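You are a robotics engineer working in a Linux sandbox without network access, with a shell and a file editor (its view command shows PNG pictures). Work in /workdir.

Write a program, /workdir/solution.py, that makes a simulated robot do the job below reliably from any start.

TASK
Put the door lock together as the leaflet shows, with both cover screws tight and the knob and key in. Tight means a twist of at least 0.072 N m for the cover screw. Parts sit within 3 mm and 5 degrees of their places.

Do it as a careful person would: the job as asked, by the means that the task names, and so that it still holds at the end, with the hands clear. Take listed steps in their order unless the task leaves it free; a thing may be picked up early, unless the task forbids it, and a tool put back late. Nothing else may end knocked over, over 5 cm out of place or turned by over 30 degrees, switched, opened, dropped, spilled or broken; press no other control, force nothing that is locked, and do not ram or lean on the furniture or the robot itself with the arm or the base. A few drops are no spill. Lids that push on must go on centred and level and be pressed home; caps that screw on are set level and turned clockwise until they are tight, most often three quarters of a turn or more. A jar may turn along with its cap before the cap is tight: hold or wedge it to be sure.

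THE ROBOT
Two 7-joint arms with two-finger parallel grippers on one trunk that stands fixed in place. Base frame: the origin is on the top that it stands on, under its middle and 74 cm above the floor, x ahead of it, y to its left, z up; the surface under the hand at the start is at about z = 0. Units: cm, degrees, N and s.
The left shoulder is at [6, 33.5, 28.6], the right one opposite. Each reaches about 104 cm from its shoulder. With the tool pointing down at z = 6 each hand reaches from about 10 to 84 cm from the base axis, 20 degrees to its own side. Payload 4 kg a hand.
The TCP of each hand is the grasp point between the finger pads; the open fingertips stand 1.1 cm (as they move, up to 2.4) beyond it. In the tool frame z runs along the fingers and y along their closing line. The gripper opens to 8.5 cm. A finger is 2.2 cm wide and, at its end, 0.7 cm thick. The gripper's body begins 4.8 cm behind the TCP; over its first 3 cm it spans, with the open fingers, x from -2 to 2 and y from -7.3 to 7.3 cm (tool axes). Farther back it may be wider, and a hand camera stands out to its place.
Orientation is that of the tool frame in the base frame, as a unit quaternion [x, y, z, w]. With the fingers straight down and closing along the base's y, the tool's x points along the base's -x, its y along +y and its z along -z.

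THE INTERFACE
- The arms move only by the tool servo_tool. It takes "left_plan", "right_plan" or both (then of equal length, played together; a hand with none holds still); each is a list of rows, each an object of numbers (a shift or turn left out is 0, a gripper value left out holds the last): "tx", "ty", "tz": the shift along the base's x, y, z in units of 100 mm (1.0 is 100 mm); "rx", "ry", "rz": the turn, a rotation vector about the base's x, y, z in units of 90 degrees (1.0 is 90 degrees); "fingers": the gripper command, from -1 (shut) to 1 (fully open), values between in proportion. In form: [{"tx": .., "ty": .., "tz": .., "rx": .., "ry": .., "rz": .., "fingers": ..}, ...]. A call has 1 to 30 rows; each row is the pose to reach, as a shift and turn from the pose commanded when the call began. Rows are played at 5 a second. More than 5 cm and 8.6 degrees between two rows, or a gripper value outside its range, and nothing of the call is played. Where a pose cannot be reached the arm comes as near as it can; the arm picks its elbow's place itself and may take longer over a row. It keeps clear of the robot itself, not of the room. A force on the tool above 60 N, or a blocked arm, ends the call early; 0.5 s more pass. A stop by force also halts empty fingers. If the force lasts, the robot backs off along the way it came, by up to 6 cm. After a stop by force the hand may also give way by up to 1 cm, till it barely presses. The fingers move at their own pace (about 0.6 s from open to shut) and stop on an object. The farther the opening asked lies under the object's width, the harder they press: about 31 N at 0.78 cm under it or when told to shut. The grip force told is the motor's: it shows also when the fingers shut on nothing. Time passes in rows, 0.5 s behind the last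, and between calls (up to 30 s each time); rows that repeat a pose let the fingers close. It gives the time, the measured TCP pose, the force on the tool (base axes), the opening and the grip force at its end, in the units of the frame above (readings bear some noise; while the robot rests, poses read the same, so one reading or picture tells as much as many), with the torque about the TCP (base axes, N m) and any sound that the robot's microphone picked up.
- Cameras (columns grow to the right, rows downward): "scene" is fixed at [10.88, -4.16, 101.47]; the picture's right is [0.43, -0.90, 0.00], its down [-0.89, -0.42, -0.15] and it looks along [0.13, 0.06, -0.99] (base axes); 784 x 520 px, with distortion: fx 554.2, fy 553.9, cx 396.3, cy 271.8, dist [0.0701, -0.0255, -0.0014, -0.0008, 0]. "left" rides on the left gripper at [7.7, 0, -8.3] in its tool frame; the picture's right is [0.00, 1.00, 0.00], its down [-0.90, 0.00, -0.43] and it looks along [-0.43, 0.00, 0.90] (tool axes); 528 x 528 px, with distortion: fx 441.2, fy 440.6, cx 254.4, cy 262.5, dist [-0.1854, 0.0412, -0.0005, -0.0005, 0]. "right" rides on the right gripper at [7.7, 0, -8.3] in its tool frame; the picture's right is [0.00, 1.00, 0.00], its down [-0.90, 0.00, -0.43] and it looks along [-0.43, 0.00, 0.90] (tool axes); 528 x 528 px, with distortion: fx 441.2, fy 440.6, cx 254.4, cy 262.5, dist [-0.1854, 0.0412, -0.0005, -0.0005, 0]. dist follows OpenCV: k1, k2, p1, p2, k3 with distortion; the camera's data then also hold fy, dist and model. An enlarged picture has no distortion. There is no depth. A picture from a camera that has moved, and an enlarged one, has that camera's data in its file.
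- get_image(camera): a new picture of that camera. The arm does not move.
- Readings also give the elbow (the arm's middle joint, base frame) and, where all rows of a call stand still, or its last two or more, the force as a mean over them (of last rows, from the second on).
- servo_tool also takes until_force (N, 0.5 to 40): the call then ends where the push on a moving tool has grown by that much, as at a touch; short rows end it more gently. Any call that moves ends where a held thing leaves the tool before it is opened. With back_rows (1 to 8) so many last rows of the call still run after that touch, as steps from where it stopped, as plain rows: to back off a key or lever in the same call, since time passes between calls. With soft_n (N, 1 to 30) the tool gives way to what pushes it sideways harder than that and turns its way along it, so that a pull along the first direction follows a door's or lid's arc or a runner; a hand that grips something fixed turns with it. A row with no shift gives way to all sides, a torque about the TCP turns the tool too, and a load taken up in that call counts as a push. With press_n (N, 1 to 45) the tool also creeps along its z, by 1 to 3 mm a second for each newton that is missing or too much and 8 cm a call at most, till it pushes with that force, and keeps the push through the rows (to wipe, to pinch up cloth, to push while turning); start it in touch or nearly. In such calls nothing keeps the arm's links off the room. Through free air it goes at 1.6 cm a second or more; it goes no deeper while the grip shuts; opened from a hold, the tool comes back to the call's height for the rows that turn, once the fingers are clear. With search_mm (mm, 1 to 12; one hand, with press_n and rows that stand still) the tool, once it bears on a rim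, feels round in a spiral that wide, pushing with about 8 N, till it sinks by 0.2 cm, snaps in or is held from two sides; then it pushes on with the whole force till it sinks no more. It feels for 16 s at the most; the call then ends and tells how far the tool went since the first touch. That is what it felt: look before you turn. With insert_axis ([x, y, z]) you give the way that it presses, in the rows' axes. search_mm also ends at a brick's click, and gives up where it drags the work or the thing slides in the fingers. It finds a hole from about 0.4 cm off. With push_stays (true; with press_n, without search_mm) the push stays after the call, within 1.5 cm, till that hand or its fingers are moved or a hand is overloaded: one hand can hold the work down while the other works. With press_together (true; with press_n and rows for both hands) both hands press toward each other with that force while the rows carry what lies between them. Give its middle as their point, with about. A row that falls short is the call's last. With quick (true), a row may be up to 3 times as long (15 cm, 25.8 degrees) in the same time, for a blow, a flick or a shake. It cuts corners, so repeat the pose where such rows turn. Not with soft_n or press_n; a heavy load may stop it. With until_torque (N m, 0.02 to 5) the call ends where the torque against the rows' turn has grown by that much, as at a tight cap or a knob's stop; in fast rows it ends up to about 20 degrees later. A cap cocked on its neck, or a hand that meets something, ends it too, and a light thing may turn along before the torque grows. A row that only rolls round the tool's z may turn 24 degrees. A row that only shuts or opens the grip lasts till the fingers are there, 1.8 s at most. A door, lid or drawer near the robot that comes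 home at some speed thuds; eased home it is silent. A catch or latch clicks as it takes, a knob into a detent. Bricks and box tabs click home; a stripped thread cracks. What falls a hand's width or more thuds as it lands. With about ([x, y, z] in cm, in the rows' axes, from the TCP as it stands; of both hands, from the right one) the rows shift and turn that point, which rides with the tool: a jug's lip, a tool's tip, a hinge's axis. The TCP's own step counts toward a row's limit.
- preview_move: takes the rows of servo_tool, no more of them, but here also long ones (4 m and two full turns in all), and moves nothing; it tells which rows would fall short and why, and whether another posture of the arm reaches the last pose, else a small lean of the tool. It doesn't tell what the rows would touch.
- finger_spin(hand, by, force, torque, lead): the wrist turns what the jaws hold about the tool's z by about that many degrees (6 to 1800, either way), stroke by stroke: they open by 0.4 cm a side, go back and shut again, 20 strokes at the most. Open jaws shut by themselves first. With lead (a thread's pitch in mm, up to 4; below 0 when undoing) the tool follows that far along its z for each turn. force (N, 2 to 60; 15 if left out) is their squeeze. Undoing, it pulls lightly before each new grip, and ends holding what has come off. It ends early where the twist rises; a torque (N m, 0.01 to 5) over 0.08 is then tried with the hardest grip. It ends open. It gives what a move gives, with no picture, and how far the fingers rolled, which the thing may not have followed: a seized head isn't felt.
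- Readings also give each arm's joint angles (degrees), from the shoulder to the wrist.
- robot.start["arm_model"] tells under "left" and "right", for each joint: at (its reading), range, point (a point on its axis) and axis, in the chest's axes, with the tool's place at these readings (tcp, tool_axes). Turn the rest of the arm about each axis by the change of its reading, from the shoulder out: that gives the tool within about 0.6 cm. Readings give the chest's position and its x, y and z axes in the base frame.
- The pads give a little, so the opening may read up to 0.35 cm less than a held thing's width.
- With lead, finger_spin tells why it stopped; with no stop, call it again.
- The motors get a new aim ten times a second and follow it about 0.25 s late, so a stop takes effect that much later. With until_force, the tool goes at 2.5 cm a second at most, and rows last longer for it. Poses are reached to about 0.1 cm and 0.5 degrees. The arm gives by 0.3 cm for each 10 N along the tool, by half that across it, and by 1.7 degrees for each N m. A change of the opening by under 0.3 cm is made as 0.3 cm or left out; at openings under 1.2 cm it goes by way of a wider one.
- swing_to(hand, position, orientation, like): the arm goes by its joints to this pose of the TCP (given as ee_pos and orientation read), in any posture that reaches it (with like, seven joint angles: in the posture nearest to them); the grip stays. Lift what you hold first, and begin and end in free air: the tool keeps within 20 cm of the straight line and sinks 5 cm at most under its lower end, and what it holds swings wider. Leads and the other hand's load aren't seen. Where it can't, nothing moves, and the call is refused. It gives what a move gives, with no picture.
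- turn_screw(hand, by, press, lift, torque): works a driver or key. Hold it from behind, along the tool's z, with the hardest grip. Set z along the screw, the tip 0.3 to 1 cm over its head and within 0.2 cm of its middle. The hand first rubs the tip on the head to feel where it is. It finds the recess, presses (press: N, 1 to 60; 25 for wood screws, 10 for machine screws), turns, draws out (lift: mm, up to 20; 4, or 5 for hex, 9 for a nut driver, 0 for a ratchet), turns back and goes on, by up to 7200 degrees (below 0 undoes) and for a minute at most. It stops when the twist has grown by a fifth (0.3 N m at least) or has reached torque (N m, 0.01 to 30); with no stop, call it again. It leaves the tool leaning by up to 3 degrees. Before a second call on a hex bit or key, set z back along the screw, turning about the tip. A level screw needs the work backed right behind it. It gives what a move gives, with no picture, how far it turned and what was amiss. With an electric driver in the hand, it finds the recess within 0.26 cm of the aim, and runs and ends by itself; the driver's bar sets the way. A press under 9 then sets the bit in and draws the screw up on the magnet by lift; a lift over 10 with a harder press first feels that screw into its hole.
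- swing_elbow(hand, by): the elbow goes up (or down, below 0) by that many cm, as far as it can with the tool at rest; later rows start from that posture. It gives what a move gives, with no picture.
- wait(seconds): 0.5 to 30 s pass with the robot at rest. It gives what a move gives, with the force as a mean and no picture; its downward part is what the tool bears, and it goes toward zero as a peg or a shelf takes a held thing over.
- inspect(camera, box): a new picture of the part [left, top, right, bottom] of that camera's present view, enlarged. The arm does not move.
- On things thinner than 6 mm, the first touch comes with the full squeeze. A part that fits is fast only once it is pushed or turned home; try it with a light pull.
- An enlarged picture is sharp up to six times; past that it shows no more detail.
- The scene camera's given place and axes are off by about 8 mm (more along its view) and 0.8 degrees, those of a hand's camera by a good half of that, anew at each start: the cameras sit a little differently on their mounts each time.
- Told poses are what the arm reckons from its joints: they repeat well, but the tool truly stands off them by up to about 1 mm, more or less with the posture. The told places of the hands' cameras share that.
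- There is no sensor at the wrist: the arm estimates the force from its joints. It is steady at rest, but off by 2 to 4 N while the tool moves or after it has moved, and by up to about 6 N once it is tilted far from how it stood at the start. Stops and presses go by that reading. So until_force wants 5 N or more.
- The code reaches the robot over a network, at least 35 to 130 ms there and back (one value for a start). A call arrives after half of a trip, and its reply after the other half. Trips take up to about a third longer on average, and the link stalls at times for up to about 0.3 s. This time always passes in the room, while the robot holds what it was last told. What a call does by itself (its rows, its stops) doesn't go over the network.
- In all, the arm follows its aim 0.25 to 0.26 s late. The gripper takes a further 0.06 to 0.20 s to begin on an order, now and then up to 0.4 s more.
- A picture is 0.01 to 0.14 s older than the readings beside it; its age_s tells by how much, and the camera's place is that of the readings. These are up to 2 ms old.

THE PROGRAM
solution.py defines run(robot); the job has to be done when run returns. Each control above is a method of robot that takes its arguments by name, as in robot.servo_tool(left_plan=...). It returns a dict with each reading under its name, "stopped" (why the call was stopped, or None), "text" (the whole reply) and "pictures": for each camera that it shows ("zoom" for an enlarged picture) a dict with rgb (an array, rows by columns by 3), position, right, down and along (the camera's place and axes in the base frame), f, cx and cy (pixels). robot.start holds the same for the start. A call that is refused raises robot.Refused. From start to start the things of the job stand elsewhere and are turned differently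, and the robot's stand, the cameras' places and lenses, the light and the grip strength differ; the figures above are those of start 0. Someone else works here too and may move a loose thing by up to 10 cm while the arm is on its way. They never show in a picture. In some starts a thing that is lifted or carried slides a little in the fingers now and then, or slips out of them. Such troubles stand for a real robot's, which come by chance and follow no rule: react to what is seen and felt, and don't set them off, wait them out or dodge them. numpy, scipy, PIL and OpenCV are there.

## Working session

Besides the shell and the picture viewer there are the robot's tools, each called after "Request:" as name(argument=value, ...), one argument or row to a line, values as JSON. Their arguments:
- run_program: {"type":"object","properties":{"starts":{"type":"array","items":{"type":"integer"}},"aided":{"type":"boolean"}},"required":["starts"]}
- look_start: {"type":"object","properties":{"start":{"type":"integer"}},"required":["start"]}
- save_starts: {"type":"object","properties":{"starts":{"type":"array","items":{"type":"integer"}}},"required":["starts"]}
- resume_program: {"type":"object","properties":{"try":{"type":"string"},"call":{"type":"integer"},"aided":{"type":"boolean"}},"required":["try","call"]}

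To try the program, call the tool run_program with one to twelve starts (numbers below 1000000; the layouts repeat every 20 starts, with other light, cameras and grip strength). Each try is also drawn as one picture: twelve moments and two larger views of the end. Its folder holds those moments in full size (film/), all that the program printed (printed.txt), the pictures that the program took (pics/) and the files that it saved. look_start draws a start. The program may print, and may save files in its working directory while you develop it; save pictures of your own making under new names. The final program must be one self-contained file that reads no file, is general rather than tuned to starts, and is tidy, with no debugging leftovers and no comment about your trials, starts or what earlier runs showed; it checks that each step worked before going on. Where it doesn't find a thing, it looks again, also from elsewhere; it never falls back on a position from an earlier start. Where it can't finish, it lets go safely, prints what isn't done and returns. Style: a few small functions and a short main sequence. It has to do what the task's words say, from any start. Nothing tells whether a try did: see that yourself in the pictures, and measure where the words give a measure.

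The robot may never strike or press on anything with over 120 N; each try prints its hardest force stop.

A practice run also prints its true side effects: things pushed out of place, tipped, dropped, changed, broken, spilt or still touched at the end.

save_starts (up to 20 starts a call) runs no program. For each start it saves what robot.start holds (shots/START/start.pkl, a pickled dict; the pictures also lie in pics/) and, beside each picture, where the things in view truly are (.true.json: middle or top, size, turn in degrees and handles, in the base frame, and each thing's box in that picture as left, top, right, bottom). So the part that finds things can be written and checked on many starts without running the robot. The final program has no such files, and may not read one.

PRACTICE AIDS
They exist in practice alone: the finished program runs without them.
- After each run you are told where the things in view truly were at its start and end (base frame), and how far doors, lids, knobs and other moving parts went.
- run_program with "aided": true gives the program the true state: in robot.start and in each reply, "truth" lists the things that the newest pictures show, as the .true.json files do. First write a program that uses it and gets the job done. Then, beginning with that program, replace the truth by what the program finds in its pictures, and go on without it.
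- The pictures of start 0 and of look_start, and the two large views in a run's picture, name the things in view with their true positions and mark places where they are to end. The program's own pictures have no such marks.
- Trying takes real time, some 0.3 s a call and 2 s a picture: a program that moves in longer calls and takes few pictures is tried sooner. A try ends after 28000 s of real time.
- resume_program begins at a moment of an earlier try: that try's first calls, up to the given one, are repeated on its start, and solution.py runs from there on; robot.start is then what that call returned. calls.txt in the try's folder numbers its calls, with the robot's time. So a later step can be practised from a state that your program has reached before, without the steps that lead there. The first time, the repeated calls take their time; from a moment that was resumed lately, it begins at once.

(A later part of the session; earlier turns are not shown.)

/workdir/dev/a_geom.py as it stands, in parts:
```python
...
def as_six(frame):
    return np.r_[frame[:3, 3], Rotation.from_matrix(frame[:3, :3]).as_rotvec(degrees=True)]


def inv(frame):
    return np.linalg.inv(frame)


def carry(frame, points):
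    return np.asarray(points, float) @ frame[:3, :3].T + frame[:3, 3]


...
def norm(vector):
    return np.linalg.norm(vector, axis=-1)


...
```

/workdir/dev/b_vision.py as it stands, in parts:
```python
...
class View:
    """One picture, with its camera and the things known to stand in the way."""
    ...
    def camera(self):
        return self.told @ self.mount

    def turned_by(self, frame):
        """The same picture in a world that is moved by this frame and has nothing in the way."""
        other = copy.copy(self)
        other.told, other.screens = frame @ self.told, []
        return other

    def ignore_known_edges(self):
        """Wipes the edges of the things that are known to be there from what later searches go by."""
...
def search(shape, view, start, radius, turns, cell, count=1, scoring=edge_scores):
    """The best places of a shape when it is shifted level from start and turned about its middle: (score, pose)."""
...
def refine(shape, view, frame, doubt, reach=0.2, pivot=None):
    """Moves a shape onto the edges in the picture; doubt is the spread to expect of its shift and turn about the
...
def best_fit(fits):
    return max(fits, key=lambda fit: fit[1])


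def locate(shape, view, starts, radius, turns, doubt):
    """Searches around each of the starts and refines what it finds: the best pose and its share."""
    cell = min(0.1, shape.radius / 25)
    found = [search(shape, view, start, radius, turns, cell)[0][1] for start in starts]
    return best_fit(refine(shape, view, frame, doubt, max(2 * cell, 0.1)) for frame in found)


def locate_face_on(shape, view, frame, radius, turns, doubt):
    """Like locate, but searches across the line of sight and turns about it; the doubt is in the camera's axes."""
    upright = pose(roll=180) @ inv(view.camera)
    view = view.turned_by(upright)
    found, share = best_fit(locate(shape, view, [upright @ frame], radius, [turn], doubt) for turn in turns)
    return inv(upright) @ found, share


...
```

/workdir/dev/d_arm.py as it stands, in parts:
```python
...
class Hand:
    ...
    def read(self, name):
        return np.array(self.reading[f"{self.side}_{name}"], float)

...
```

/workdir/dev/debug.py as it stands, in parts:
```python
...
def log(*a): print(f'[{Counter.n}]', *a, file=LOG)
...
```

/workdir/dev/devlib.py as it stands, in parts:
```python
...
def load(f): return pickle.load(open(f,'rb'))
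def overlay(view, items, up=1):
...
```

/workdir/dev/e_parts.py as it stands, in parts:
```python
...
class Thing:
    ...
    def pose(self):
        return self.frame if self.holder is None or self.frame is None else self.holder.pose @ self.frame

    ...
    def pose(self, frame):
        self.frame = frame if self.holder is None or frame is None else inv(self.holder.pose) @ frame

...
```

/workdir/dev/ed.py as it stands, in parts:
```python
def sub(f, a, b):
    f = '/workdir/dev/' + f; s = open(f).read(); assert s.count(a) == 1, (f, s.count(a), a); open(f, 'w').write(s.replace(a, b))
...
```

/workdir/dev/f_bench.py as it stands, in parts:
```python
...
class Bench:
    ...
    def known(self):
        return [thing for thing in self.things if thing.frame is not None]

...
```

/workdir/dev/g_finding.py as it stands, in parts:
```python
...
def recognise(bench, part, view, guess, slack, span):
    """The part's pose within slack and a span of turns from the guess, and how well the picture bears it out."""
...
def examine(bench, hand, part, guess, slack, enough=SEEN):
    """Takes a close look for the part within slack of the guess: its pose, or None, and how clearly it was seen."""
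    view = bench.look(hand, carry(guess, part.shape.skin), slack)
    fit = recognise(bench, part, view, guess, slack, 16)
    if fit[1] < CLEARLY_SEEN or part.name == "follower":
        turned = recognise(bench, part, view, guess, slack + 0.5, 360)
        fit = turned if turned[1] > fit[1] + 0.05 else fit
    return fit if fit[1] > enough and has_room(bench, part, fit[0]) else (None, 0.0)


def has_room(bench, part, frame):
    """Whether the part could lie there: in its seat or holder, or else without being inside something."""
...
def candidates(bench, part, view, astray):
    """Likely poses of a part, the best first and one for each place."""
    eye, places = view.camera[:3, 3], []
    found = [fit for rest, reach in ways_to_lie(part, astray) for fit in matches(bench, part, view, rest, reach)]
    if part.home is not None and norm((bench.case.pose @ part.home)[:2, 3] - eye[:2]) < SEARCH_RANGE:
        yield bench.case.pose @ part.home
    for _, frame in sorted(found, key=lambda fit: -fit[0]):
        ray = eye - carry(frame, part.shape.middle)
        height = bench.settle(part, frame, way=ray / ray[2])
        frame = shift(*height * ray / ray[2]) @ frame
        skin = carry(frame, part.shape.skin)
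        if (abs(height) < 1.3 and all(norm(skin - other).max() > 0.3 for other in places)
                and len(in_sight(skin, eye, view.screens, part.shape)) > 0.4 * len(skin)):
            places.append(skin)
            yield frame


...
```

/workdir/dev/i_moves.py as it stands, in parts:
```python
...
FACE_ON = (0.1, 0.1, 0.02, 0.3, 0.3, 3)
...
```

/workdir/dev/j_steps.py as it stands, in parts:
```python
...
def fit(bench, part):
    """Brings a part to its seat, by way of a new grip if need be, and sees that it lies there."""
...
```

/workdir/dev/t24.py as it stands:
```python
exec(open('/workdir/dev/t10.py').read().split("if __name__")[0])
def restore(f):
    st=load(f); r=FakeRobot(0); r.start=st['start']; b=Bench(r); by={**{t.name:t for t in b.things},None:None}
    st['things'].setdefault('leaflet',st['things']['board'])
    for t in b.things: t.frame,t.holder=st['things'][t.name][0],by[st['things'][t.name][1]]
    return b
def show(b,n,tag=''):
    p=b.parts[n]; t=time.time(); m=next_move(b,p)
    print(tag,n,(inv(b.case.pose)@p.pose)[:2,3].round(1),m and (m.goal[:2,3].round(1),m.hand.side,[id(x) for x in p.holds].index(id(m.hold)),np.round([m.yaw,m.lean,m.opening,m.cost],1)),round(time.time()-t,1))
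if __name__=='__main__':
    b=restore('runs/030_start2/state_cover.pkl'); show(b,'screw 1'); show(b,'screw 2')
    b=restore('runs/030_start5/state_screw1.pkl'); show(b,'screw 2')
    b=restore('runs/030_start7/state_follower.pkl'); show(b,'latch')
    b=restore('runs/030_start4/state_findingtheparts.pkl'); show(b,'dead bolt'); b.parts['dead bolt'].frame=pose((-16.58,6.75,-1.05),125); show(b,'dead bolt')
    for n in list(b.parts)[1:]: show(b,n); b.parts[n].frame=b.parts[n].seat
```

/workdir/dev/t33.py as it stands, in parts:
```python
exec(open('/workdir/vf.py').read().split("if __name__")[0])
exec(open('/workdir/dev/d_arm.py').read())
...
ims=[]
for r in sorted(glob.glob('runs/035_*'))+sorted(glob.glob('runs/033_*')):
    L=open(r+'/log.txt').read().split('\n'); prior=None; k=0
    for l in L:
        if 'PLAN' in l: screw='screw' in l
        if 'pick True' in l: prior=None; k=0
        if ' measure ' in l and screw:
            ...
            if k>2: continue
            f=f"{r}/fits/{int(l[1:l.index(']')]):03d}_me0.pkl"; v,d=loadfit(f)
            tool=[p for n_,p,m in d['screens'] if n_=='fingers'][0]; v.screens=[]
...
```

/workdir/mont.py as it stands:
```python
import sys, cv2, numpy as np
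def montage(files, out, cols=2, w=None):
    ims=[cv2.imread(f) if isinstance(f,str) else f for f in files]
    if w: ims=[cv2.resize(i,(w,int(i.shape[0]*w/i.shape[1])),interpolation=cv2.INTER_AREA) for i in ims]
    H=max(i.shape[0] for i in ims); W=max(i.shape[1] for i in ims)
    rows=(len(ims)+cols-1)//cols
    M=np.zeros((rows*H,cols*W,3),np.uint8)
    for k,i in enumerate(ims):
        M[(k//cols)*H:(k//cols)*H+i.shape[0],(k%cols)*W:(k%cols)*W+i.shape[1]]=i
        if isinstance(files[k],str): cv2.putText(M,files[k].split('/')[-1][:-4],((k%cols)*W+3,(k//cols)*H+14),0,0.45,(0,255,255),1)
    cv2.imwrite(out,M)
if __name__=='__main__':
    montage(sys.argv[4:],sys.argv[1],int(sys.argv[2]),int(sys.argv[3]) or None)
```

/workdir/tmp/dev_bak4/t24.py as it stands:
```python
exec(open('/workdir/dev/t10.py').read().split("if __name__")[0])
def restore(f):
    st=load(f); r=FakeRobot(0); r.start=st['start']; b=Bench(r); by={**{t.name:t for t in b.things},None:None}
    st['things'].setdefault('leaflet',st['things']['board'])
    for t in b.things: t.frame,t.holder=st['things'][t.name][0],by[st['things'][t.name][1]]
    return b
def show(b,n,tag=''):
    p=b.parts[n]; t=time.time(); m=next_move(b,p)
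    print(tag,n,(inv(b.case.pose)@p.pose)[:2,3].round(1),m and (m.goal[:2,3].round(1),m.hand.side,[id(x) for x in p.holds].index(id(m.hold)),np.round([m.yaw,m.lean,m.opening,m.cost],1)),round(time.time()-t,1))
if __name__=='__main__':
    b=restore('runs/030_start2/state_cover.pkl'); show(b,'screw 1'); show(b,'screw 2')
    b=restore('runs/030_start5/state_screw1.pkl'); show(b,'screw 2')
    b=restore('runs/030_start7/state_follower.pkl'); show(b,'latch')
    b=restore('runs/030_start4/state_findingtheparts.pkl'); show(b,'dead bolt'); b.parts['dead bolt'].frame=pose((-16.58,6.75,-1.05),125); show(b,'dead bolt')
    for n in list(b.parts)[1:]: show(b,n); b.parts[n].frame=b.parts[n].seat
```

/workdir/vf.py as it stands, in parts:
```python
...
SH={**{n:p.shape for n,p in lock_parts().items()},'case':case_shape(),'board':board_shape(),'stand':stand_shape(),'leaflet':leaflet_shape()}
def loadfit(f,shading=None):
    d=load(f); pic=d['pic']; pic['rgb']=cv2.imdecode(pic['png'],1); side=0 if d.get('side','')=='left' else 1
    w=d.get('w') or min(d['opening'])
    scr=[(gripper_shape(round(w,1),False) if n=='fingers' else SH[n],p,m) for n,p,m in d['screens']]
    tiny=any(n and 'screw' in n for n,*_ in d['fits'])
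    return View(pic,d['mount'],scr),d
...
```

```bash
cd /workdir && cat dev/t10.py | head -40; cat dev/devlib.py; cat vf.py; timeout 500 python3 dev/t24.py
```

```text
exec(open('/workdir/dev/devlib.py').read())
import time
def layout(k):
    T=truths(k); b=Bench(FakeRobot(k)); key=[t for t in T if t['name']=='door key'][0]['centre']
    b.lay_out(shift(round(key[0]-13.7),round((key[1]-4)*2)/2,1)); n=1
    for t in T:
        nm={'dead bolt':'dead bolt','spring latch':'latch','latch follower':'follower','door knob':'knob','cover screw':'screw'}.get(t['name'])
        if not nm: continue
        if nm=='screw': nm=f'screw {n}'; n+=1
        p=b.parts[nm]; R=pose(yaw=t['yaw']+90)@p.rests[0]; c=np.array(t['centre'])
        p.pose=shift(*(c-carry(R,p.shape.middle)))@R
        if nm!='dead bolt': p.pose=p.rested(p.pose,1.0)
        elif t['tilt']>2: p.pose=raised(p.pose,.5)
    return b
if __name__=='__main__':
  for k in range(20):
    b=layout(k); o=[]; t=time.time()
    for p in b.parts.values():
        if p.frame is None: continue
        try:
            h,yaw,lean,w=plan(b,p,p.seats()); T=p.grip(p.pose,yaw,lean)
            o.append(f"{p.name[:2]}:{h.side[0]}{lean or ''}{'!' if w<p.width+1 else ''}/{effort(h,T):.2f}".replace('/0.70','').replace('/0.','/'))
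        except Unfinished: o.append(p.name[:3]+':NONE')
        p.frame=p.seat
    print(k,' '.join(o),round(time.time()-t))
import pickle, sys; sys.path.append("/workdir")
for f in ['a_geom','b_vision','c_shapes','dims']: exec(compile(open(f'/workdir/dev/{f}.py').read(),f,'exec'))
def load(f): return pickle.load(open(f,'rb'))
def overlay(view, items, up=1):
    im=cv2.cvtColor(view.rgb,cv2.COLOR_RGB2BGR)
    if up!=1: im=cv2.resize(im,None,fx=up,fy=up,interpolation=cv2.INTER_CUBIC)
    for shape,frame in items:
        p,at,n,_=view.edges(shape,frame)
        off,w=view.nearest_edges(at,n,max(1.5,0.03*view.scale(frame[:3,3])))
        ok=(w>0.2)&(np.abs(off)<max(0.04*view.scale(frame[:3,3]),1.0))
        for a,o in zip(at,ok):
            cv2.circle(im,tuple(np.round(((a+.5)*up-.5)*16).astype(int)),14,(0,200,0) if o else (255,0,255),-1,cv2.LINE_AA,4)
    return im
class Fixed(Shape):
    counts=None; rec=None
    def __init__(s,sp,h=1.0): super().__init__(sp); s.k=0; s.fast=Fixed.counts is not None
    def count(s,l):
        if Fixed.counts is None: n=super().count(l); Fixed.rec.append(n); return n
        s.k+=1; return Fixed.counts[s.k-1]
    def solid(s,c):
        if not s.fast: super().solid(c)
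def fit_dims(build, d, free, groups, mounts, fit_mount, reaches, doubt=(1,1,0.05,0.05,0.05,5), vd=0.03, dd=0.2):
    """groups: list of [views(list of (view,mountkey,stopkey)), frame]"""
    d=dict(d); d0=dict(d)
    stops=sorted({s for g in groups for _,_,s in g[0]}); mk=sorted(mounts)
    nd,ng=len(free),len(groups)
    sig=np.r_[[dd]*nd, np.tile(doubt,ng), np.tile([.5,.5,.5,.5,.5,.5] if fit_mount else [1e-5]*6,len(mk)), np.tile([vd]*3+[vd*2]*3,len(stops))]
    x=np.zeros(len(sig))
    def place(x,gi,v,m,s):
        o=nd+6*ng; a=o+6*mk.index(m); b=o+6*len(mk)+6*stops.index(s)
        return inv(v.told@mounts[m]@motion(x[a:a+6])@motion(x[b:b+6]))@groups[gi][1]@motion(x[nd+6*gi:nd+6*gi+6])
    for reach in reaches:
        d={**d0,**{k:d0[k]+x[i] for i,k in enumerate(free)}}
        Fixed.counts=None; Fixed.rec=[]; sh=build(d,Fixed); Fixed.counts=Fixed.rec
        alt=[build({**d,k:d[k]+1e-3},Fixed) for k in free]
        A=np.diag(sig**-2.0); b=-x/sig**2; res=[]
        for gi,g in enumerate(groups):
            for v,m,s in g[0]:
                P=place(x,gi,v,m,s); v.mount=inv(v.told)@groups[gi][1]@motion(x[nd+6*gi:nd+6*gi+6])@inv(P)
                pts,at,nr,keep=v.edges(sh,v.camera@P)
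                if not len(pts): continue
                sc=v.scale((v.camera@P)[:3,3]); span=max(reach*sc,1.5)
                off,w=v.nearest_edges(at,nr,span)
                J=np.zeros((len(x),len(pts))); eye=inv(P)[:3,3]
                for i,a in enumerate(alt): J[i]=((v.project(carry(P,a.all_edges(eye)[0][keep]))-at)*nr).sum(1)/1e-3
                o=nd+6*ng
                for i in [*range(nd+6*gi,nd+6*gi+6),*range(o+6*mk.index(m),o+6*mk.index(m)+6),*range(o+6*len(mk)+6*stops.index(s),o+6*len(mk)+6*stops.index(s)+6)]:
                    y=x.copy(); y[i]+=1e-3; J[i]=((v.project(carry(place(y,gi,v,m,s),pts))-at)*nr).sum(1)/1e-3
                W=w/(1+(off/(0.35*span))**2)**2/max(.5*span,1)**2
                A+=(J*W)@J.T; b+=(J*W)@off; res.append(np.median(np.abs(off[w>.3])) if (w>.3).any() else 0)
        x+=np.linalg.solve(A,b)
    sd=np.sqrt(np.diag(np.linalg.inv(A)))
    d={**d0,**{k:d0[k]+x[i] for i,k in enumerate(free)}}
    print(' '.join(f'{k}={d[k]:.3f}({sd[i]*1000:.0f})' for i,k in enumerate(free)))
    o=nd+6*ng
    for gi,g in enumerate(groups): g[1]=g[1]@motion(x[nd+6*gi:nd+6*gi+6]); print('pose',np.round(as_six(g[1]),3))
    if fit_mount:
        for i,m in enumerate(mk): mounts[m]=mounts[m]@motion(x[o+6*i:o+6*i+6]); print(m,np.round(as_six(mounts[m]),3),np.round(sd[o+6*i:o+6*i+6],3))

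    print('median res',np.round(res,2))
    return d
np.set_printoptions(suppress=True,linewidth=200)
import json, glob
def truths(k):
    out={}
    for f in glob.glob(f'/workdir/shots/{k%20}/pics/*.true.json'):
        j=json.load(open(f))
        for t in (j if isinstance(j,list) else j['things']): out[(t['name'],tuple(t.get('centre',t.get('top',[0]))))]=t
    return list(out.values())
for f in sorted(glob.glob('/workdir/dev/[d-y]_*.py')): exec(compile(open(f).read(),f,'exec'))
class FakeRobot:
    class Refused(Exception): pass
    def __init__(s,k): s.start=load(f'/workdir/shots/{k%20}/start.pkl')
class Emu:
    """a lookout with zooms emulated from the stitched tiles"""
    def __init__(s,run,n):
        d=load(f'{run}/s{n}.pkl'); s.d=d; s.view=View(d['pic'],d['mount']); s.case=d['case']
        T=[View(load(f'{run}/s{n}_{i}{j}.pkl')['pic'],d['mount']) for i in range(3) for j in range(3)]
        s.f=1300; N=1800; s.big=np.zeros((N,N,3),np.uint8); s.N=N
        for t in T:
            k=t.focal/s.f; M=np.array([[k[0],0,t.centre[0]-k[0]*N/2],[0,k[1],t.centre[1]-k[1]*N/2]])
            w=cv2.warpAffine(t.rgb,M,(N,N),flags=cv2.INTER_CUBIC|cv2.WARP_INVERSE_MAP,borderMode=cv2.BORDER_REPLICATE)
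            m=cv2.warpAffine(np.pad(np.ones(np.array(t.rgb.shape[:2])-24,np.uint8),12),M,(N,N),flags=cv2.INTER_NEAREST|cv2.WARP_INVERSE_MAP)>0
            m&=w.max(2)>0; s.big[m]=w[m]
    def zoom(s,points,margin,screens=()):
        c=carry(inv(s.view.camera),points); p=c[:,:2]/c[:,2:]*s.f+s.N/2
        h=int(max((p.max(0)-p.min(0)).max()/2+margin*s.f/c[:,2].mean(),130)); m=np.clip((p.max(0)+p.min(0))/2,h,s.N-h).astype(int)
        pic=dict(s.d['pic'],rgb=s.big[m[1]-h:m[1]+h,m[0]-h:m[0]+h].copy(),f=s.f,fy=s.f,cx=s.N/2-m[0]+h,cy=s.N/2-m[1]+h,dist=None)
        return View(pic,s.d['mount'],screens)
"""python3 vf.py cols width [-n] [-a] files...: best fits drawn on the saved views -> tmp/m.png"""
exec(open('/workdir/dev/devlib.py').read())
from mont import montage
SH={**{n:p.shape for n,p in lock_parts().items()},'case':case_shape(),'board':board_shape(),'stand':stand_shape(),'leaflet':leaflet_shape()}
def loadfit(f,shading=None):
    d=load(f); pic=d['pic']; pic['rgb']=cv2.imdecode(pic['png'],1); side=0 if d.get('side','')=='left' else 1
    w=d.get('w') or min(d['opening'])
    scr=[(gripper_shape(round(w,1),False) if n=='fingers' else SH[n],p,m) for n,p,m in d['screens']]
    tiny=any(n and 'screw' in n for n,*_ in d['fits'])
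    return View(pic,d['mount'],scr),d
if __name__=='__main__':
    ims=[]; a=sys.argv[3:]
    for f in [x for x in a if x[0]!='-']:
        v,d=loadfit(f); best={}
        for n,st,F,s in d['fits']:
            if n and s>best.get(n,(0,-1))[1]: best[n]=(F,s)
        im=overlay(v,[] if '-n' in a else [(SH[n],F) for n,(F,s) in best.items()],2)
        cv2.putText(im,f.split('/')[-1][:-4]+' '+' '.join(f'{s:.2f}' for F,s in best.values()),(5,40),0,1.3,(0,255,255),3); ims.append(im)
    montage(ims,'tmp/m.png',int(sys.argv[1]),int(sys.argv[2]))
 screw 1 [ 12.8 -10.5] (array([10.3, 22.3]), 'left', 0, array([0.3, 0. , 2.5, 4.4])) 9.6
 screw 2 [12. 16.] (array([-3. , -5.8]), 'left', 0, array([89.3, 42.7,  2.5,  2.7])) 0.1
 screw 2 [ 15.6 -15.7] (array([ 2.7, 13.3]), 'right', 1, array([-103.8,  -10. ,    2.1,    4.3])) 20.6
 latch [ 5.4 15.3] (array([ 2.4, -2. ]), 'left', 0, array([37.8, 10. ,  1.6,  1.9])) 1.9
 dead bolt [-12.1  10.1] (array([-2.4,  0. ]), 'left', 0, array([214.4, -30. ,   4.2,   1.3])) 0.2
 dead bolt [-16.6   6.7] (array([ 1. , 27.1]), 'left', 0, array([394.8, -30. ,   3.5,   3.2])) 7.8
 lever 1 [ 4.4 31. ] (array([-2.4,  0. ]), 'left', 0, array([89.8,  0. ,  3.8,  1.2])) 0.1
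 lever 2 [-1.8 31. ] (array([-2.4,  0. ]), 'right', 0, array([269.8,   0. ,   3.8,   1.2])) 0.1
 lever 3 [-8. 31.] (array([-2.4,  0. ]), 'right', 0, array([269.8,   0. ,   3.8,   1.2])) 0.1
 follower [ 6.5 38.2] (array([ 2.4, -2.7]), 'right', 0, array([274.3,   0. ,   3.4,   1.2])) 0.2
 latch [11.3 20.4] (array([ 2.4, -2. ]), 'left', 0, array([80.5,  0. ,  1.6,  1.3])) 1.0
 cover [ -6.  -19.5] (array([0., 0.]), 'left', 0, array([41.4, 20. ,  4.2,  1.3])) 0.1
 screw 1 [ 16.1 -10.2] (array([11.7, 22.3]), 'right', 2, array([137.4,   0. ,   3.8,   3.8])) 12.1
 screw 2 [  6.5 -25.2] (array([-0., 23.]), 'left', 2, array([ -4.6, -30. ,   3.1,   5.5])) 15.5
 knob [13.6 -4.6] (array([ 2.4, -2.7]), 'right', 0, array([ 91.8, -10. ,   6.4,   1.2])) 2.0
 key [13.7  4. ] (array([0.3, 1.8]), 'left', 0, array([179.8,   0. ,   2. ,   1.1])) 0.1
 driver [ 13. -25.] (array([ 13., -25.]), 'right', 0, array([179.8,   0. ,   5.8,   1.5])) 0.1
```

```bash
cd /workdir && cat > dev/t34.py <<'E'
exec(open('/workdir/vf.py').read().split("if __name__")[0])
import sys,glob,time
ims=[]
for r in sorted(glob.glob('runs/035_*'))+sorted(glob.glob('runs/033_*')):
    L=open(r+'/log.txt').read().split('\n'); prior=None; k=0; screw=False
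    for l in L:
        if 'PLAN' in l: screw='screw' in l
        if 'pick True' in l: prior=None; k=0
        if ' measure ' in l and screw:
            k+=1
            if k>1: continue
            f=f"{r}/fits/{int(l[1:l.index(']')]):03d}_me0.pkl"; v,d=loadfit(f)
            tool=[p for n_,p,m in d['screens'] if n_=='fingers'][0]
            F0=d['fits'][0][1]; sh=SH['screw 1']
            pivot=v.camera.copy(); pivot[:3,3]=carry(F0,(0,0,1.96))
            t=time.time()
            F,s=locate_face_on(sh,v,F0,0.5,range(-9,10,3),FACE_ON)
            print(f[5:-8],'%.2f'%s,(inv(pivot)@F-inv(pivot)@F0)[:3,3].round(2),as_six(inv(pivot)@F@inv(F0)@pivot)[3:].round(1),round(time.time()-t,1))
            v.screens=[]; im=overlay(v,[(sh,F)],2); ims.append(im[:,264:792])
montage(ims,'tmp/m.png',10,180)
E
timeout 500 python3 dev/t34.py
cat > dev/t35.py <<'E'
exec(open('/workdir/dev/t24.py').read().rsplit("if __name__",1)[0])
from PIL import Image
import glob
print(sorted(glob.glob('runs/035_start11/pics/*'))[:0])
E
ls runs/035_start11 runs/035_start11/pics | head -30; grep -n "DROPPED" runs/03[35]_*/log.txt
```

```text
035_start10/fits/336 0.79 [ 0.15 -0.   -0.01] [0.  0.  3.7] 0.2
035_start10/fits/398 0.84 [ 0.11 -0.12  0.  ] [ 0.1 -0.   2.6] 0.2
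035_start11/fits/511 0.78 [ 0.3  -0.12  0.  ] [-0.1 -0.   6.9] 0.2
035_start12/fits/296 0.79 [0.11 0.04 0.  ] [-0.  -0.   5.4] 0.2
035_start12/fits/371 0.82 [0.31 0.06 0.  ] [-0.1  0.   5.3] 0.2
035_start5/fits/286 0.76 [-0.09  0.2   0.  ] [ 0.  0. -1.] 0.2
035_start6/fits/307 0.79 [-0.09  0.27 -0.01] [0.1 0.  1.1] 0.2
035_start6/fits/383 0.74 [0.07 0.05 0.01] [-0.2 -0.   3.1] 0.2
035_start7/fits/320 0.76 [ 0.23  0.28 -0.  ] [ 0.  -0.   2.5] 0.2
035_start7/fits/436 0.79 [ 0.06  0.03 -0.01] [ 0.1 -0.  -2.5] 0.2
035_start8/fits/270 0.82 [-0.01  0.05 -0.01] [ 0.1 -0.   1.2] 0.2
035_start8/fits/355 0.83 [-0.21  0.09  0.01] [-0.2  0.  -7.1] 0.2
033_start4/fits/327 0.92 [-0.02  0.08  0.01] [-0.2 -0.   1.6] 0.2
033_start6/fits/286 0.85 [-0.02 -0.1  -0.  ] [-0.1  0.   2. ] 0.2
033_start6/fits/471 0.84 [-0.13 -0.02  0.01] [-0.2  0.  -1.6] 0.2
033_start7/fits/377 0.77 [ 0.08 -0.07  0.  ] [-0.1  0.   1. ] 0.2
033_start8/fits/251 0.82 [-0.09  0.02  0.01] [-0.3 -0.  -1.1] 0.2
033_start8/fits/318 0.83 [ 0.03  0.02 -0.  ] [-0.1 -0.  -1.6] 0.2
033_start9/fits/273 0.90 [ 0.03 -0.18  0.  ] [-0.2 -0.   2.7] 0.2
033_start9/fits/322 0.87 [ 0.05 -0.   -0.01] [ 0.2 -0.   0.6] 0.2
runs/035_start11:
calls.txt
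film
film.png
fits
log.txt
pics
printed.txt
solution.py
state_cover.pkl
state_deadbolt.pkl
state_findingtheparts.pkl
state_follower.pkl
state_latch.pkl
state_lever1.pkl
state_lever2.pkl
state_lever3.pkl

runs/035_start11/pics:
000_left.json
000_left.png
000_right.json
000_right.png
000_scene.json
000_scene.png
009_left.json
009_left.png
011_left.json
011_left.png
014_left.json
runs/033_start2/log.txt:73:[117] DROPPED lever 1 -2.44 0.05 4.51 | 0.1 0.0 -0.1 w 0.0 thud
runs/033_start7/log.txt:82:[149] DROPPED lever 3 -3.38 19.14 3.46 | 0.3 0.1 0.3 w 0.0 None
runs/033_start7/log.txt:91:[167] DROPPED lever 3 -1.94 2.90 3.94 | 0.4 0.1 0.5 w 0.0 None
runs/035_start11/log.txt:87:[173] DROPPED lever 2 -2.41 -0.01 4.54 | -0.1 0.1 0.5 w 0.0 None
```

View /workdir/tmp/m.png

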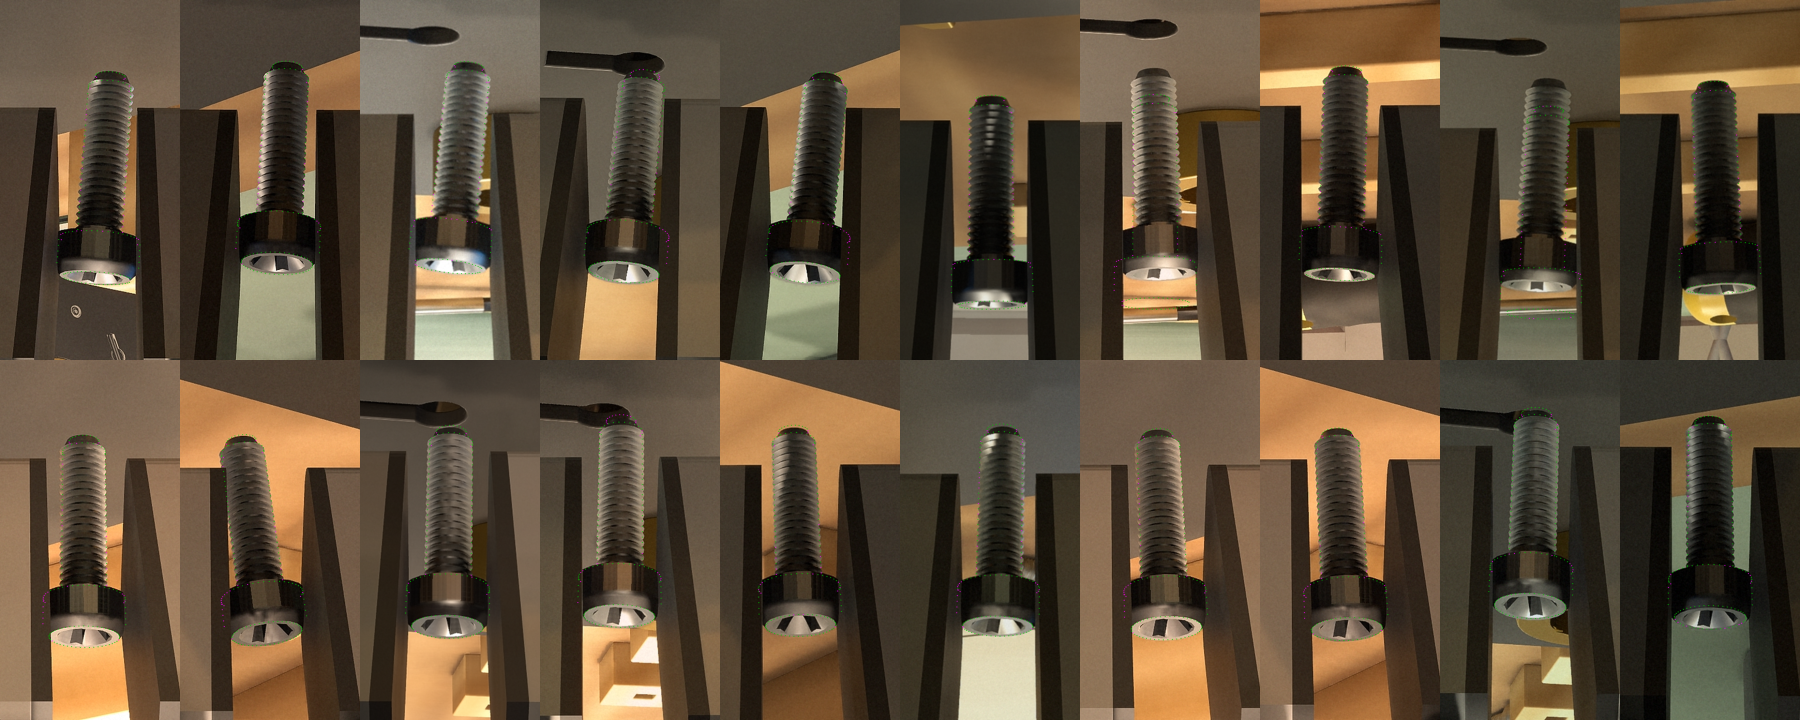

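```bash
cd /workdir && cat > dev/t34.py <<'E'
exec(open('/workdir/vf.py').read().split("if __name__")[0])
import sys,glob,time
ims=[]
for f in ['035_start6/fits/307','035_start7/fits/320','035_start5/fits/286','035_start12/fits/296']:
    v,d=loadfit(f'runs/{f}_me0.pkl')
    F0=d['fits'][0][1]; sh=SH['screw 1']
    pivot=v.camera.copy(); pivot[:3,3]=carry(F0,(0,0,1.96))
    upright = pose(roll=180) @ inv(v.camera); w=v.turned_by(upright)
    for cell,reach in ((0.047,0.1),(0.025,0.05)):
        out=[]
        for t in range(-9,10,3):
            cs,g=search(sh,w,upright@F0,0.5,[t],cell)[0]; F,s=refine(sh,w,g,FACE_ON,reach); out.append((s,cs,inv(upright)@F))
        print(f,cell,[(round(s,2),round(float(cs),2),(inv(pivot)@F-inv(pivot)@F0)[:2,3].round(2).tolist()) for s,cs,F in out])
        F=max(out,key=lambda x:x[0])[2]
        v.screens=[]; im=overlay(v,[(sh,F)],2); ims.append(im[:,264:792])
montage(ims,'tmp/m.png',8,240)
E
timeout 500 python3 dev/t34.py
```

```text
035_start6/fits/307 0.047 [(np.float64(0.61), 0.23, [0.24, 0.42]), (np.float64(0.68), 0.25, [-0.06, 0.27]), (np.float64(0.61), 0.29, [-0.14, 0.28]), (np.float64(0.57), 0.3, [-0.22, 0.28]), (np.float64(0.71), 0.29, [-0.11, 0.28]), (np.float64(0.62), 0.29, [-0.23, 0.43]), (np.float64(0.52), 0.22, [-0.33, 0.34])]
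035_start6/fits/307 0.025 [(np.float64(0.56), 0.22, [0.24, 0.42]), (np.float64(0.6), 0.25, [0.18, 0.3]), (np.float64(0.69), 0.25, [-0.05, 0.4]), (np.float64(0.8), 0.3, [-0.09, -0.02]), (np.float64(0.76), 0.29, [-0.14, 0.4]), (np.float64(0.62), 0.25, [-0.24, 0.31]), (np.float64(0.59), 0.21, [-0.34, 0.43])]
035_start7/fits/320 0.047 [(np.float64(0.6), 0.2, [0.25, 0.27]), (np.float64(0.74), 0.24, [0.23, 0.29]), (np.float64(0.74), 0.26, [0.23, 0.28]), (np.float64(0.71), 0.26, [0.18, 0.27]), (np.float64(0.5), 0.23, [-0.1, 0.29]), (np.float64(0.53), 0.23, [-0.12, 0.29]), (np.float64(0.49), 0.22, [-0.2, 0.34])]
035_start7/fits/320 0.025 [(np.float64(0.61), 0.19, [0.25, 0.26]), (np.float64(0.8), 0.28, [0.25, -0.02]), (np.float64(0.76), 0.31, [0.24, -0.03]), (np.float64(0.68), 0.23, [0.19, 0.18]), (np.float64(0.5), 0.22, [-0.1, 0.3]), (np.float64(0.45), 0.21, [-0.19, 0.2]), (np.float64(0.48), 0.21, [-0.2, 0.37])]
035_start5/fits/286 0.047 [(np.float64(0.47), 0.19, [0.07, 0.29]), (np.float64(0.58), 0.24, [0.13, 0.22]), (np.float64(0.73), 0.28, [-0.07, 0.21]), (np.float64(0.76), 0.3, [-0.08, 0.2]), (np.float64(0.72), 0.25, [-0.11, 0.51]), (np.float64(0.49), 0.24, [-0.29, 0.21]), (np.float64(0.53), 0.2, [-0.11, 0.49])]
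035_start5/fits/286 0.025 [(np.float64(0.43), 0.17, [0.08, 0.29]), (np.float64(0.57), 0.22, [0.13, 0.22]), (np.float64(0.73), 0.29, [-0.07, 0.21]), (np.float64(0.7), 0.33, [-0.07, 0.2]), (np.float64(0.73), 0.28, [-0.08, 0.2]), (np.float64(0.5), 0.23, [-0.3, 0.21]), (np.float64(0.54), 0.19, [-0.11, 0.49])]
035_start12/fits/296 0.047 [(np.float64(0.7), 0.23, [0.15, 0.04]), (np.float64(0.8), 0.28, [0.11, 0.04]), (np.float64(0.76), 0.28, [0.07, 0.04]), (np.float64(0.66), 0.23, [0.09, 0.05]), (np.float64(0.56), 0.22, [-0.32, 0.04]), (np.float64(0.55), 0.23, [-0.32, 0.04]), (np.float64(0.6), 0.22, [-0.34, 0.04])]
035_start12/fits/296 0.025 [(np.float64(0.7), 0.24, [0.15, 0.04]), (np.float64(0.81), 0.32, [0.09, 0.04]), (np.float64(0.77), 0.29, [0.06, 0.04]), (np.float64(0.64), 0.24, [0.08, 0.05]), (np.float64(0.57), 0.21, [-0.32, 0.04]), (np.float64(0.53), 0.2, [-0.33, 0.05]), (np.float64(0.56), 0.18, [-0.4, 0.05])]
```

```bash
cd /workdir && python3 - <<'E'
exec(open('/workdir/dev/ed.py').read())
sub('b_vision.py','''    found, share = best_fit(locate(shape, view, [upright @ frame], radius, [turn], doubt) for turn in turns)
''','''    starts = [search(shape, view, upright @ frame, radius, [turn], 0.025)[0][1] for turn in turns]
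    found, share = best_fit(refine(shape, view, start, doubt, 0.05) for start in starts)
''')
E
cat dev/ed.py; grep -n "starts = \[search" dev/b_vision.py; sed -n 85,110p runs/035_start11/log.txt | cut -c1-170; ls runs/035_start11/pics | grep -E "^(17[3-9]|18|19)" | grep png | tr '\n' ' '
```

```text
def sub(f, a, b):
    f = '/workdir/dev/' + f; s = open(f).read(); assert s.count(a) == 1, (f, s.count(a), a); open(f, 'w').write(s.replace(a, b))
def cut(f, a, b, new):
    f = '/workdir/dev/' + f; s = open(f).read(); i = s.index(a); j = s.index(b, i + 1) if b else len(s); open(f, 'w').write(s[:i] + new + s[j:])
219:    starts = [search(shape, view, upright @ frame, radius, [turn], 0.025)[0][1] for turn in turns]
[172] pick True w [2.68, 2.2]
[173]   STOP servo_tool stopped in row 16 (right hand): the held thing left the tool; the commanded pose is now th
[173] DROPPED lever 2 -2.41 -0.01 4.54 | -0.1 0.1 0.5 w 0.0 None
[184] examine lever 2 l 0.62 (3: 0.77) 0.76 -2.49 0.12 1.11 | 0.0 -0.0 -0.2 0.76
[185] examine lever 2 l 0.34 (66: 0.67) 0.44 -2.14 8.24 2.08 | -0.0 -0.0 173.5 NO
[186] examine lever 2 l 0.30 (66: 0.49) 0.40 -2.83 2.07 1.89 | 0.0 -0.0 -6.5 NO
[187] examine lever 2 l 0.53 (66: 0.57) 0.52 -4.44 0.83 2.30 | 0.0 -0.0 6.3 NO
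[188] examine lever 2 l 0.22 (36: 0.38) 0.31 -4.12 5.94 2.30 | -0.0 -0.0 173.5 NO
[189] examine lever 2 l 0.37 (66: 0.40) 0.39 -0.05 4.62 2.30 | 0.0 -0.0 -0.1 NO
[193] examine lever 2 l 0.38 (66: 0.60) 0.52 -1.80 31.05 0.80 | -0.0 -0.0 0.0 NO
[194] examine lever 2 l 0.93 (3: 0.98) 0.98 -2.46 0.14 1.05 | 0.0 -0.0 -0.1 0.98
[195] examine lever 2 l 0.38 (66: 0.47) 0.41 -4.32 1.09 2.30 | 0.0 -0.0 6.3 NO
[196] examine lever 2 l 0.36 (66: 0.57) 0.27 -2.20 5.21 1.89 | -0.0 -0.0 173.5 NO
[197] examine lever 2 l 0.32 (66: 0.71) 0.53 4.31 30.88 -0.24 | 1.5 -6.1 10.1 0.68
[198] examine lever 2 l 0.46 (66: 0.58) 0.46 -2.38 5.01 2.08 | 0.0 -0.0 -0.1 NO
[199] examine lever 2 l 0.33 (66: 0.61) 0.42 -4.62 6.74 1.08 | 0.0 0.0 -173.7 NO
[199] PLAN lever 2 4.31 30.88 -0.24 | 1.5 -6.1 10.1 -> [-7.2 12.8] right hold 2 [190.2   0.    6.7   3.7]
[202]   REFUSED swing_to it found no way there; nothing moved
[206] examine lever 2 r 0.32 (33: 0.82) 0.49 4.31 30.88 -0.24 | 1.5 -6.1 10.1 NO
[206] pick False w [2.68, 6.68]
[215] examine lever 2 l 0.36 (66: 0.62) 0.24 -1.80 31.05 0.80 | -0.0 -0.0 0.0 NO
[216] examine lever 2 l 0.99 (3: 1.00) 1.00 -7.99 31.05 0.91 | 0.0 0.0 -0.0 1.00
[217] examine lever 2 l 0.99 (3: 1.00) 1.00 -7.98 31.06 0.93 | 0.0 0.0 -0.0 1.00
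[218] examine lever 2 l 0.29 (66: 0.48) 0.40 4.29 23.06 1.03 | 0.0 -0.0 -77.2 NO
[219] examine lever 2 l 0.33 (18: 0.78) 0.26 4.70 31.29 -0.36 | 0.7 12.0 -0.0 0.78
[219] PLAN lever 2 4.70 31.29 -0.36 | 0.7 12.0 -0.0 -> NONE
174_left.png 175_zoom.png 177_left.png 178_zoom.png 182_left.png 183_zoom.png 186_left.png 187_zoom.png 196_zoom.png 198_zoom.png 
```

```bash
cd /workdir && cat runs/035_start11/pics/182_left.json | head -c 700; echo; cat > dev/t35.py <<'E'
exec(open('/workdir/dev/t24.py').read().rsplit("if __name__",1)[0])
from mont import montage
def picture(f):
    j=json.load(open(f+'.json')); j={k:(np.array(v) if isinstance(v,list) else v) for k,v in j.items()}
    j['rgb']=cv2.cvtColor(cv2.imread(f+'.png'),cv2.COLOR_BGR2RGB); return j
if __name__=='__main__':
    run,state,name=sys.argv[1:4]; ims=[]
    b=restore(f'runs/{run}/state_{state}.pkl'); st=load(f'runs/{run}/state_{state}.pkl')
    for h,m in zip(b.hands,st['mounts']): h.mount,h.case_pose=m
    p=b.parts[name]; p.frame=None
    for f in sys.argv[4:]:
        h=b.hands['right' in f]; pic=picture(f'runs/{run}/pics/{f}')
        v=View(pic,h.mount,[(t.shape,t.pose,t.fringe) for t in b.known()]); t=time.time(); v.ignore_known_edges()
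        C=list(itertools.islice(candidates(b,p,v,True),8)); print(f,'time',round(time.time()-t,1))
        for c in C:
            F,s=recognise(b,p,v,c,0.8,16)
            print('  ',as_six(inv(b.case.pose)@c).round(1),'->',as_six(inv(b.case.pose)@F).round(1),round(s,2))
        im=overlay(v,[(p.shape,c) for c in C[:3]],2); ims.append(im)
    montage(ims,'tmp/m.png',len(ims),1800//max(2,len(ims)))
E
timeout 550 python3 dev/t35.py 035_start11 lever1 "lever 2" 174_left 177_left 182_left
```

```text
{"position": [31.26, -6.79, 12.6], "right": [-0.9999, 0.0038, -0.0137], "down": [-0.0025, 0.9035, 0.4287], "along": [0.014, 0.4287, -0.9034], "f": 441.2, "cx": 254.4, "cy": 262.5, "fy": 440.6, "dist": [-0.1854, 0.0412, -0.0005, -0.0005, 0], "model": "radial", "age_s": 0.042}
174_left time 5.2
   [ -0.8   3.7   1.6  -0.6 -76.   -9.6] -> [ -0.9   4.3   1.1   0.   -0.  -11.7] 0.14
   [-5.4 -3.5  3.2  4.  75.8  3.8] -> [-4.5 -2.9  4.8  3.9 91.7  4.5] 0.46
   [-4.   3.2  2.7  4.  75.8  3.8] -> [-4.1  3.9  3.4 -3.1 92.5  9.4] 0.65
   [-5.2 -6.1  2.   8.4 75.5 -1.8] -> [-4.7 -4.7  2.8  2.2 97.3  2.5] 0.76
   [-4.8 -4.8  1.3  4.  75.8  3.8] -> [-4.9 -4.1  1.5  1.6 97.3  2.2] 0.75
   [ -0.8   3.8   2.   -8.3 -75.5  -1.8] -> [-0.7  4.2  1.1  0.  -0.  -5.5] 0.15
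   [-3.9  3.7  1.8 -8.2 75.5  1.7] -> [ -4.2   5.5   1.7 -10.9  99.1  -3. ] 0.69
   [-3.9  2.7  1.8 -8.2 75.5  1.7] -> [ -4.    2.9   0.8 -11.1  89.6  -0. ] 0.73
177_left time 5.0
   [-2.4  0.7  1.9  0.  -0.  -0.1] -> [-2.5  0.1  3.   0.  -0.   0.2] 0.83
   [ -2.4   0.    2.9  -0.  -25.   -0.1] -> [-2.5  0.1  3.   0.  -0.   0.2] 0.85
   [-2.6 -0.   3.1  0.  25.  -0.1] -> [-2.5  0.1  3.   0.  -0.   0.2] 0.83
   [ -3.6   2.8   1.3   8.3 -75.5   1.7] -> [ -3.7   3.8   1.8  12.5 -87.7  -1.5] 0.72
   [-2.6 -0.3  3.  20.  -0.  -0.1] -> [-2.5  0.1  3.   0.  -0.   0.2] 0.83
   [ -2.3  -0.3   3.1  18.2 -25.8  -2. ] -> [-2.5  0.1  3.  14.5 -6.   2.5] 0.69
   [ -3.5   2.8   1.8   0.5 -76.    9.5] -> [ -3.6   3.    3.1  -1.  -91.   12.5] 0.74
   [-2.4 -0.1  2.8 16.8 26.8  8.1] -> [-2.5  0.1  3.   0.  -0.   0.3] 0.84
182_left time 5.1
   [ -1.1   1.5   2.   -0.6 -76.   -9.6] -> [ -1.    2.5   2.2  -4.1 -91.5 -16.7] 0.62
   [ -0.8   3.8   2.6  -0.6 -76.   -9.6] -> [ -0.6   4.6   2.6  -0.7 -96.3  -9.2] 0.74
   [-3.8  3.   2.7  4.  75.8  3.8] -> [-4.1  3.7  2.1 -0.1 90.4  8.2] 0.61
   [ -5.8  -3.    1.9   3.8 -75.9  -4. ] -> [ -6.2  -1.6   1.5   2.9 -70.5  -4.3] 0.8
   [ -1.1   1.6   2.3  -8.3 -75.5  -1.8] -> [ -0.9   2.5   1.8  -9.9 -76.6  -1.6] 0.49
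   [-1.4  2.3  1.3  8.4 75.5 -1.8] -> [-1.   3.9  2.5  8.3 84.5 -2.1] 0.71
   [-1.2  3.8  2.6  8.4 75.5 -1.8] -> [-0.8  5.1  2.9  8.1 83.7 -1.9] 0.83
   [ -3.6   3.8   2.6   8.3 -75.5   1.7] -> [ -3.7   4.1   3.3   4.6 -81.3  -2.4] 0.78
```

View /workdir/tmp/m.png

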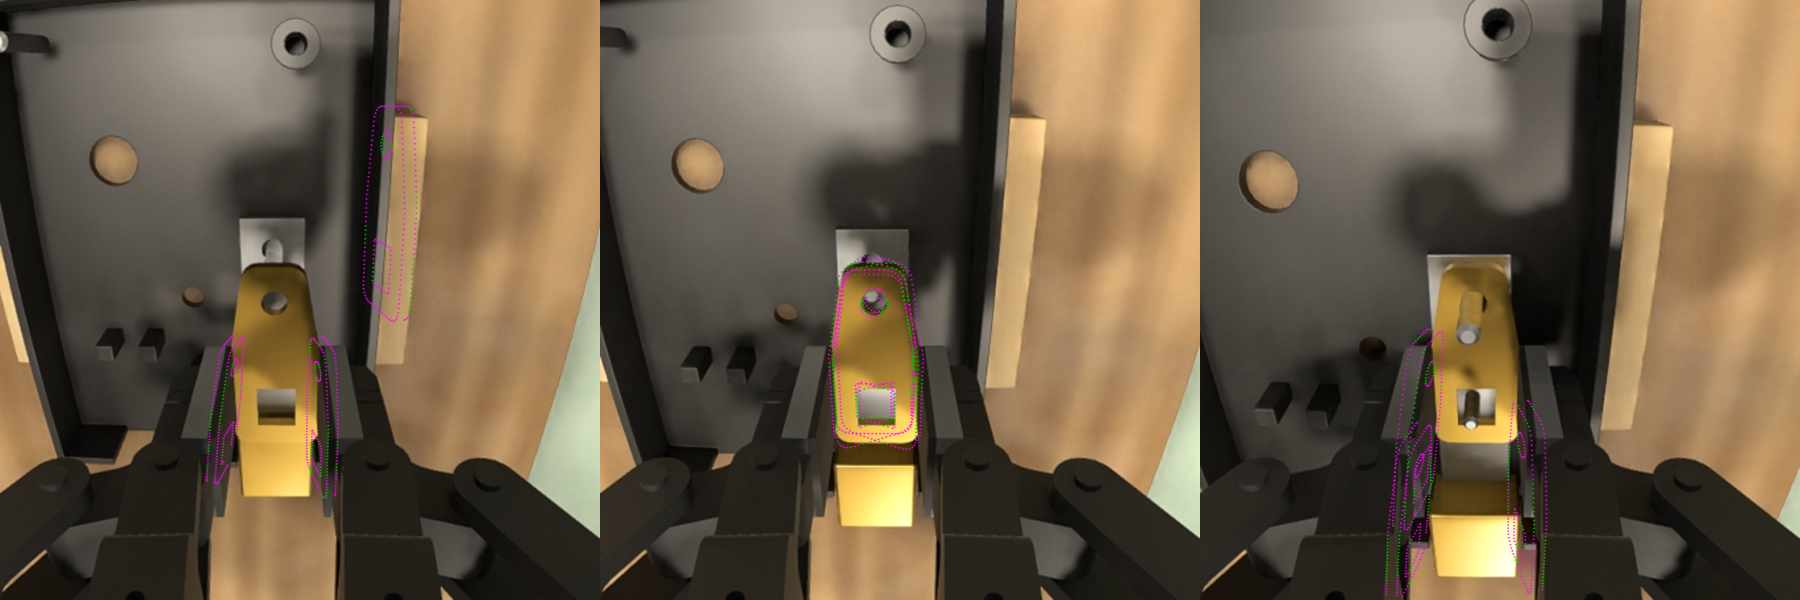

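```bash
cd /workdir && python3 - <<'E'
exec(open('/workdir/dev/ed.py').read())
sub('g_finding.py','''    return fit if fit[1] > enough and has_room(bench, part, fit[0]) else (None, 0.0)
''','''    credible = fit[1] > enough and has_room(bench, part, fit[0]) and not is_edge_on(part, view, fit[0])
    return fit if credible else (None, 0.0)


def is_edge_on(part, view, frame):
    """Whether a flat part at this pose would show too little of its face to be told from any straight edge."""
    eye = carry(inv(frame), view.camera[:3, 3]) - part.shape.middle
    return part.flat and abs(eye[2]) < 0.45 * norm(eye)
''')
sub('g_finding.py','''        if (abs(height) < 1.3 and all(norm(skin - other).max() > 0.3 for other in places)
''','''        if (abs(height) < 1.3 and not is_edge_on(part, view, frame)
                and all(norm(skin - other).max() > 0.3 for other in places)
''')
E
python3 - <<'E'
import json,glob
for r in ['035_start11','033_start2','033_start7']:
    print(r,[f.split('/')[-1][:-5] for f in sorted(glob.glob(f'/workdir/runs/{r}/pics/*t.json')) if json.load(open(f))['position'][2]>33][:22])
E
```

```text
035_start11 ['000_left', '000_right', '009_left', '049_left', '073_left', '090_right', '102_left', '115_left', '127_left', '213_left', '223_left', '248_left', '258_left', '268_left', '280_left', '293_right', '305_right']
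033_start2 ['000_left', '000_right', '008_left', '045_left', '066_left', '075_right', '082_right', '146_left', '148_left', '155_left', '165_right', '168_right', '170_right', '176_left', '182_left', '188_right', '196_left', '203_right']
033_start7 ['000_left', '000_right', '008_left', '045_left', '059_left', '072_right', '080_right', '185_left', '201_right', '209_left', '359_left', '368_left', '377_left', '386_left', '395_left']
```

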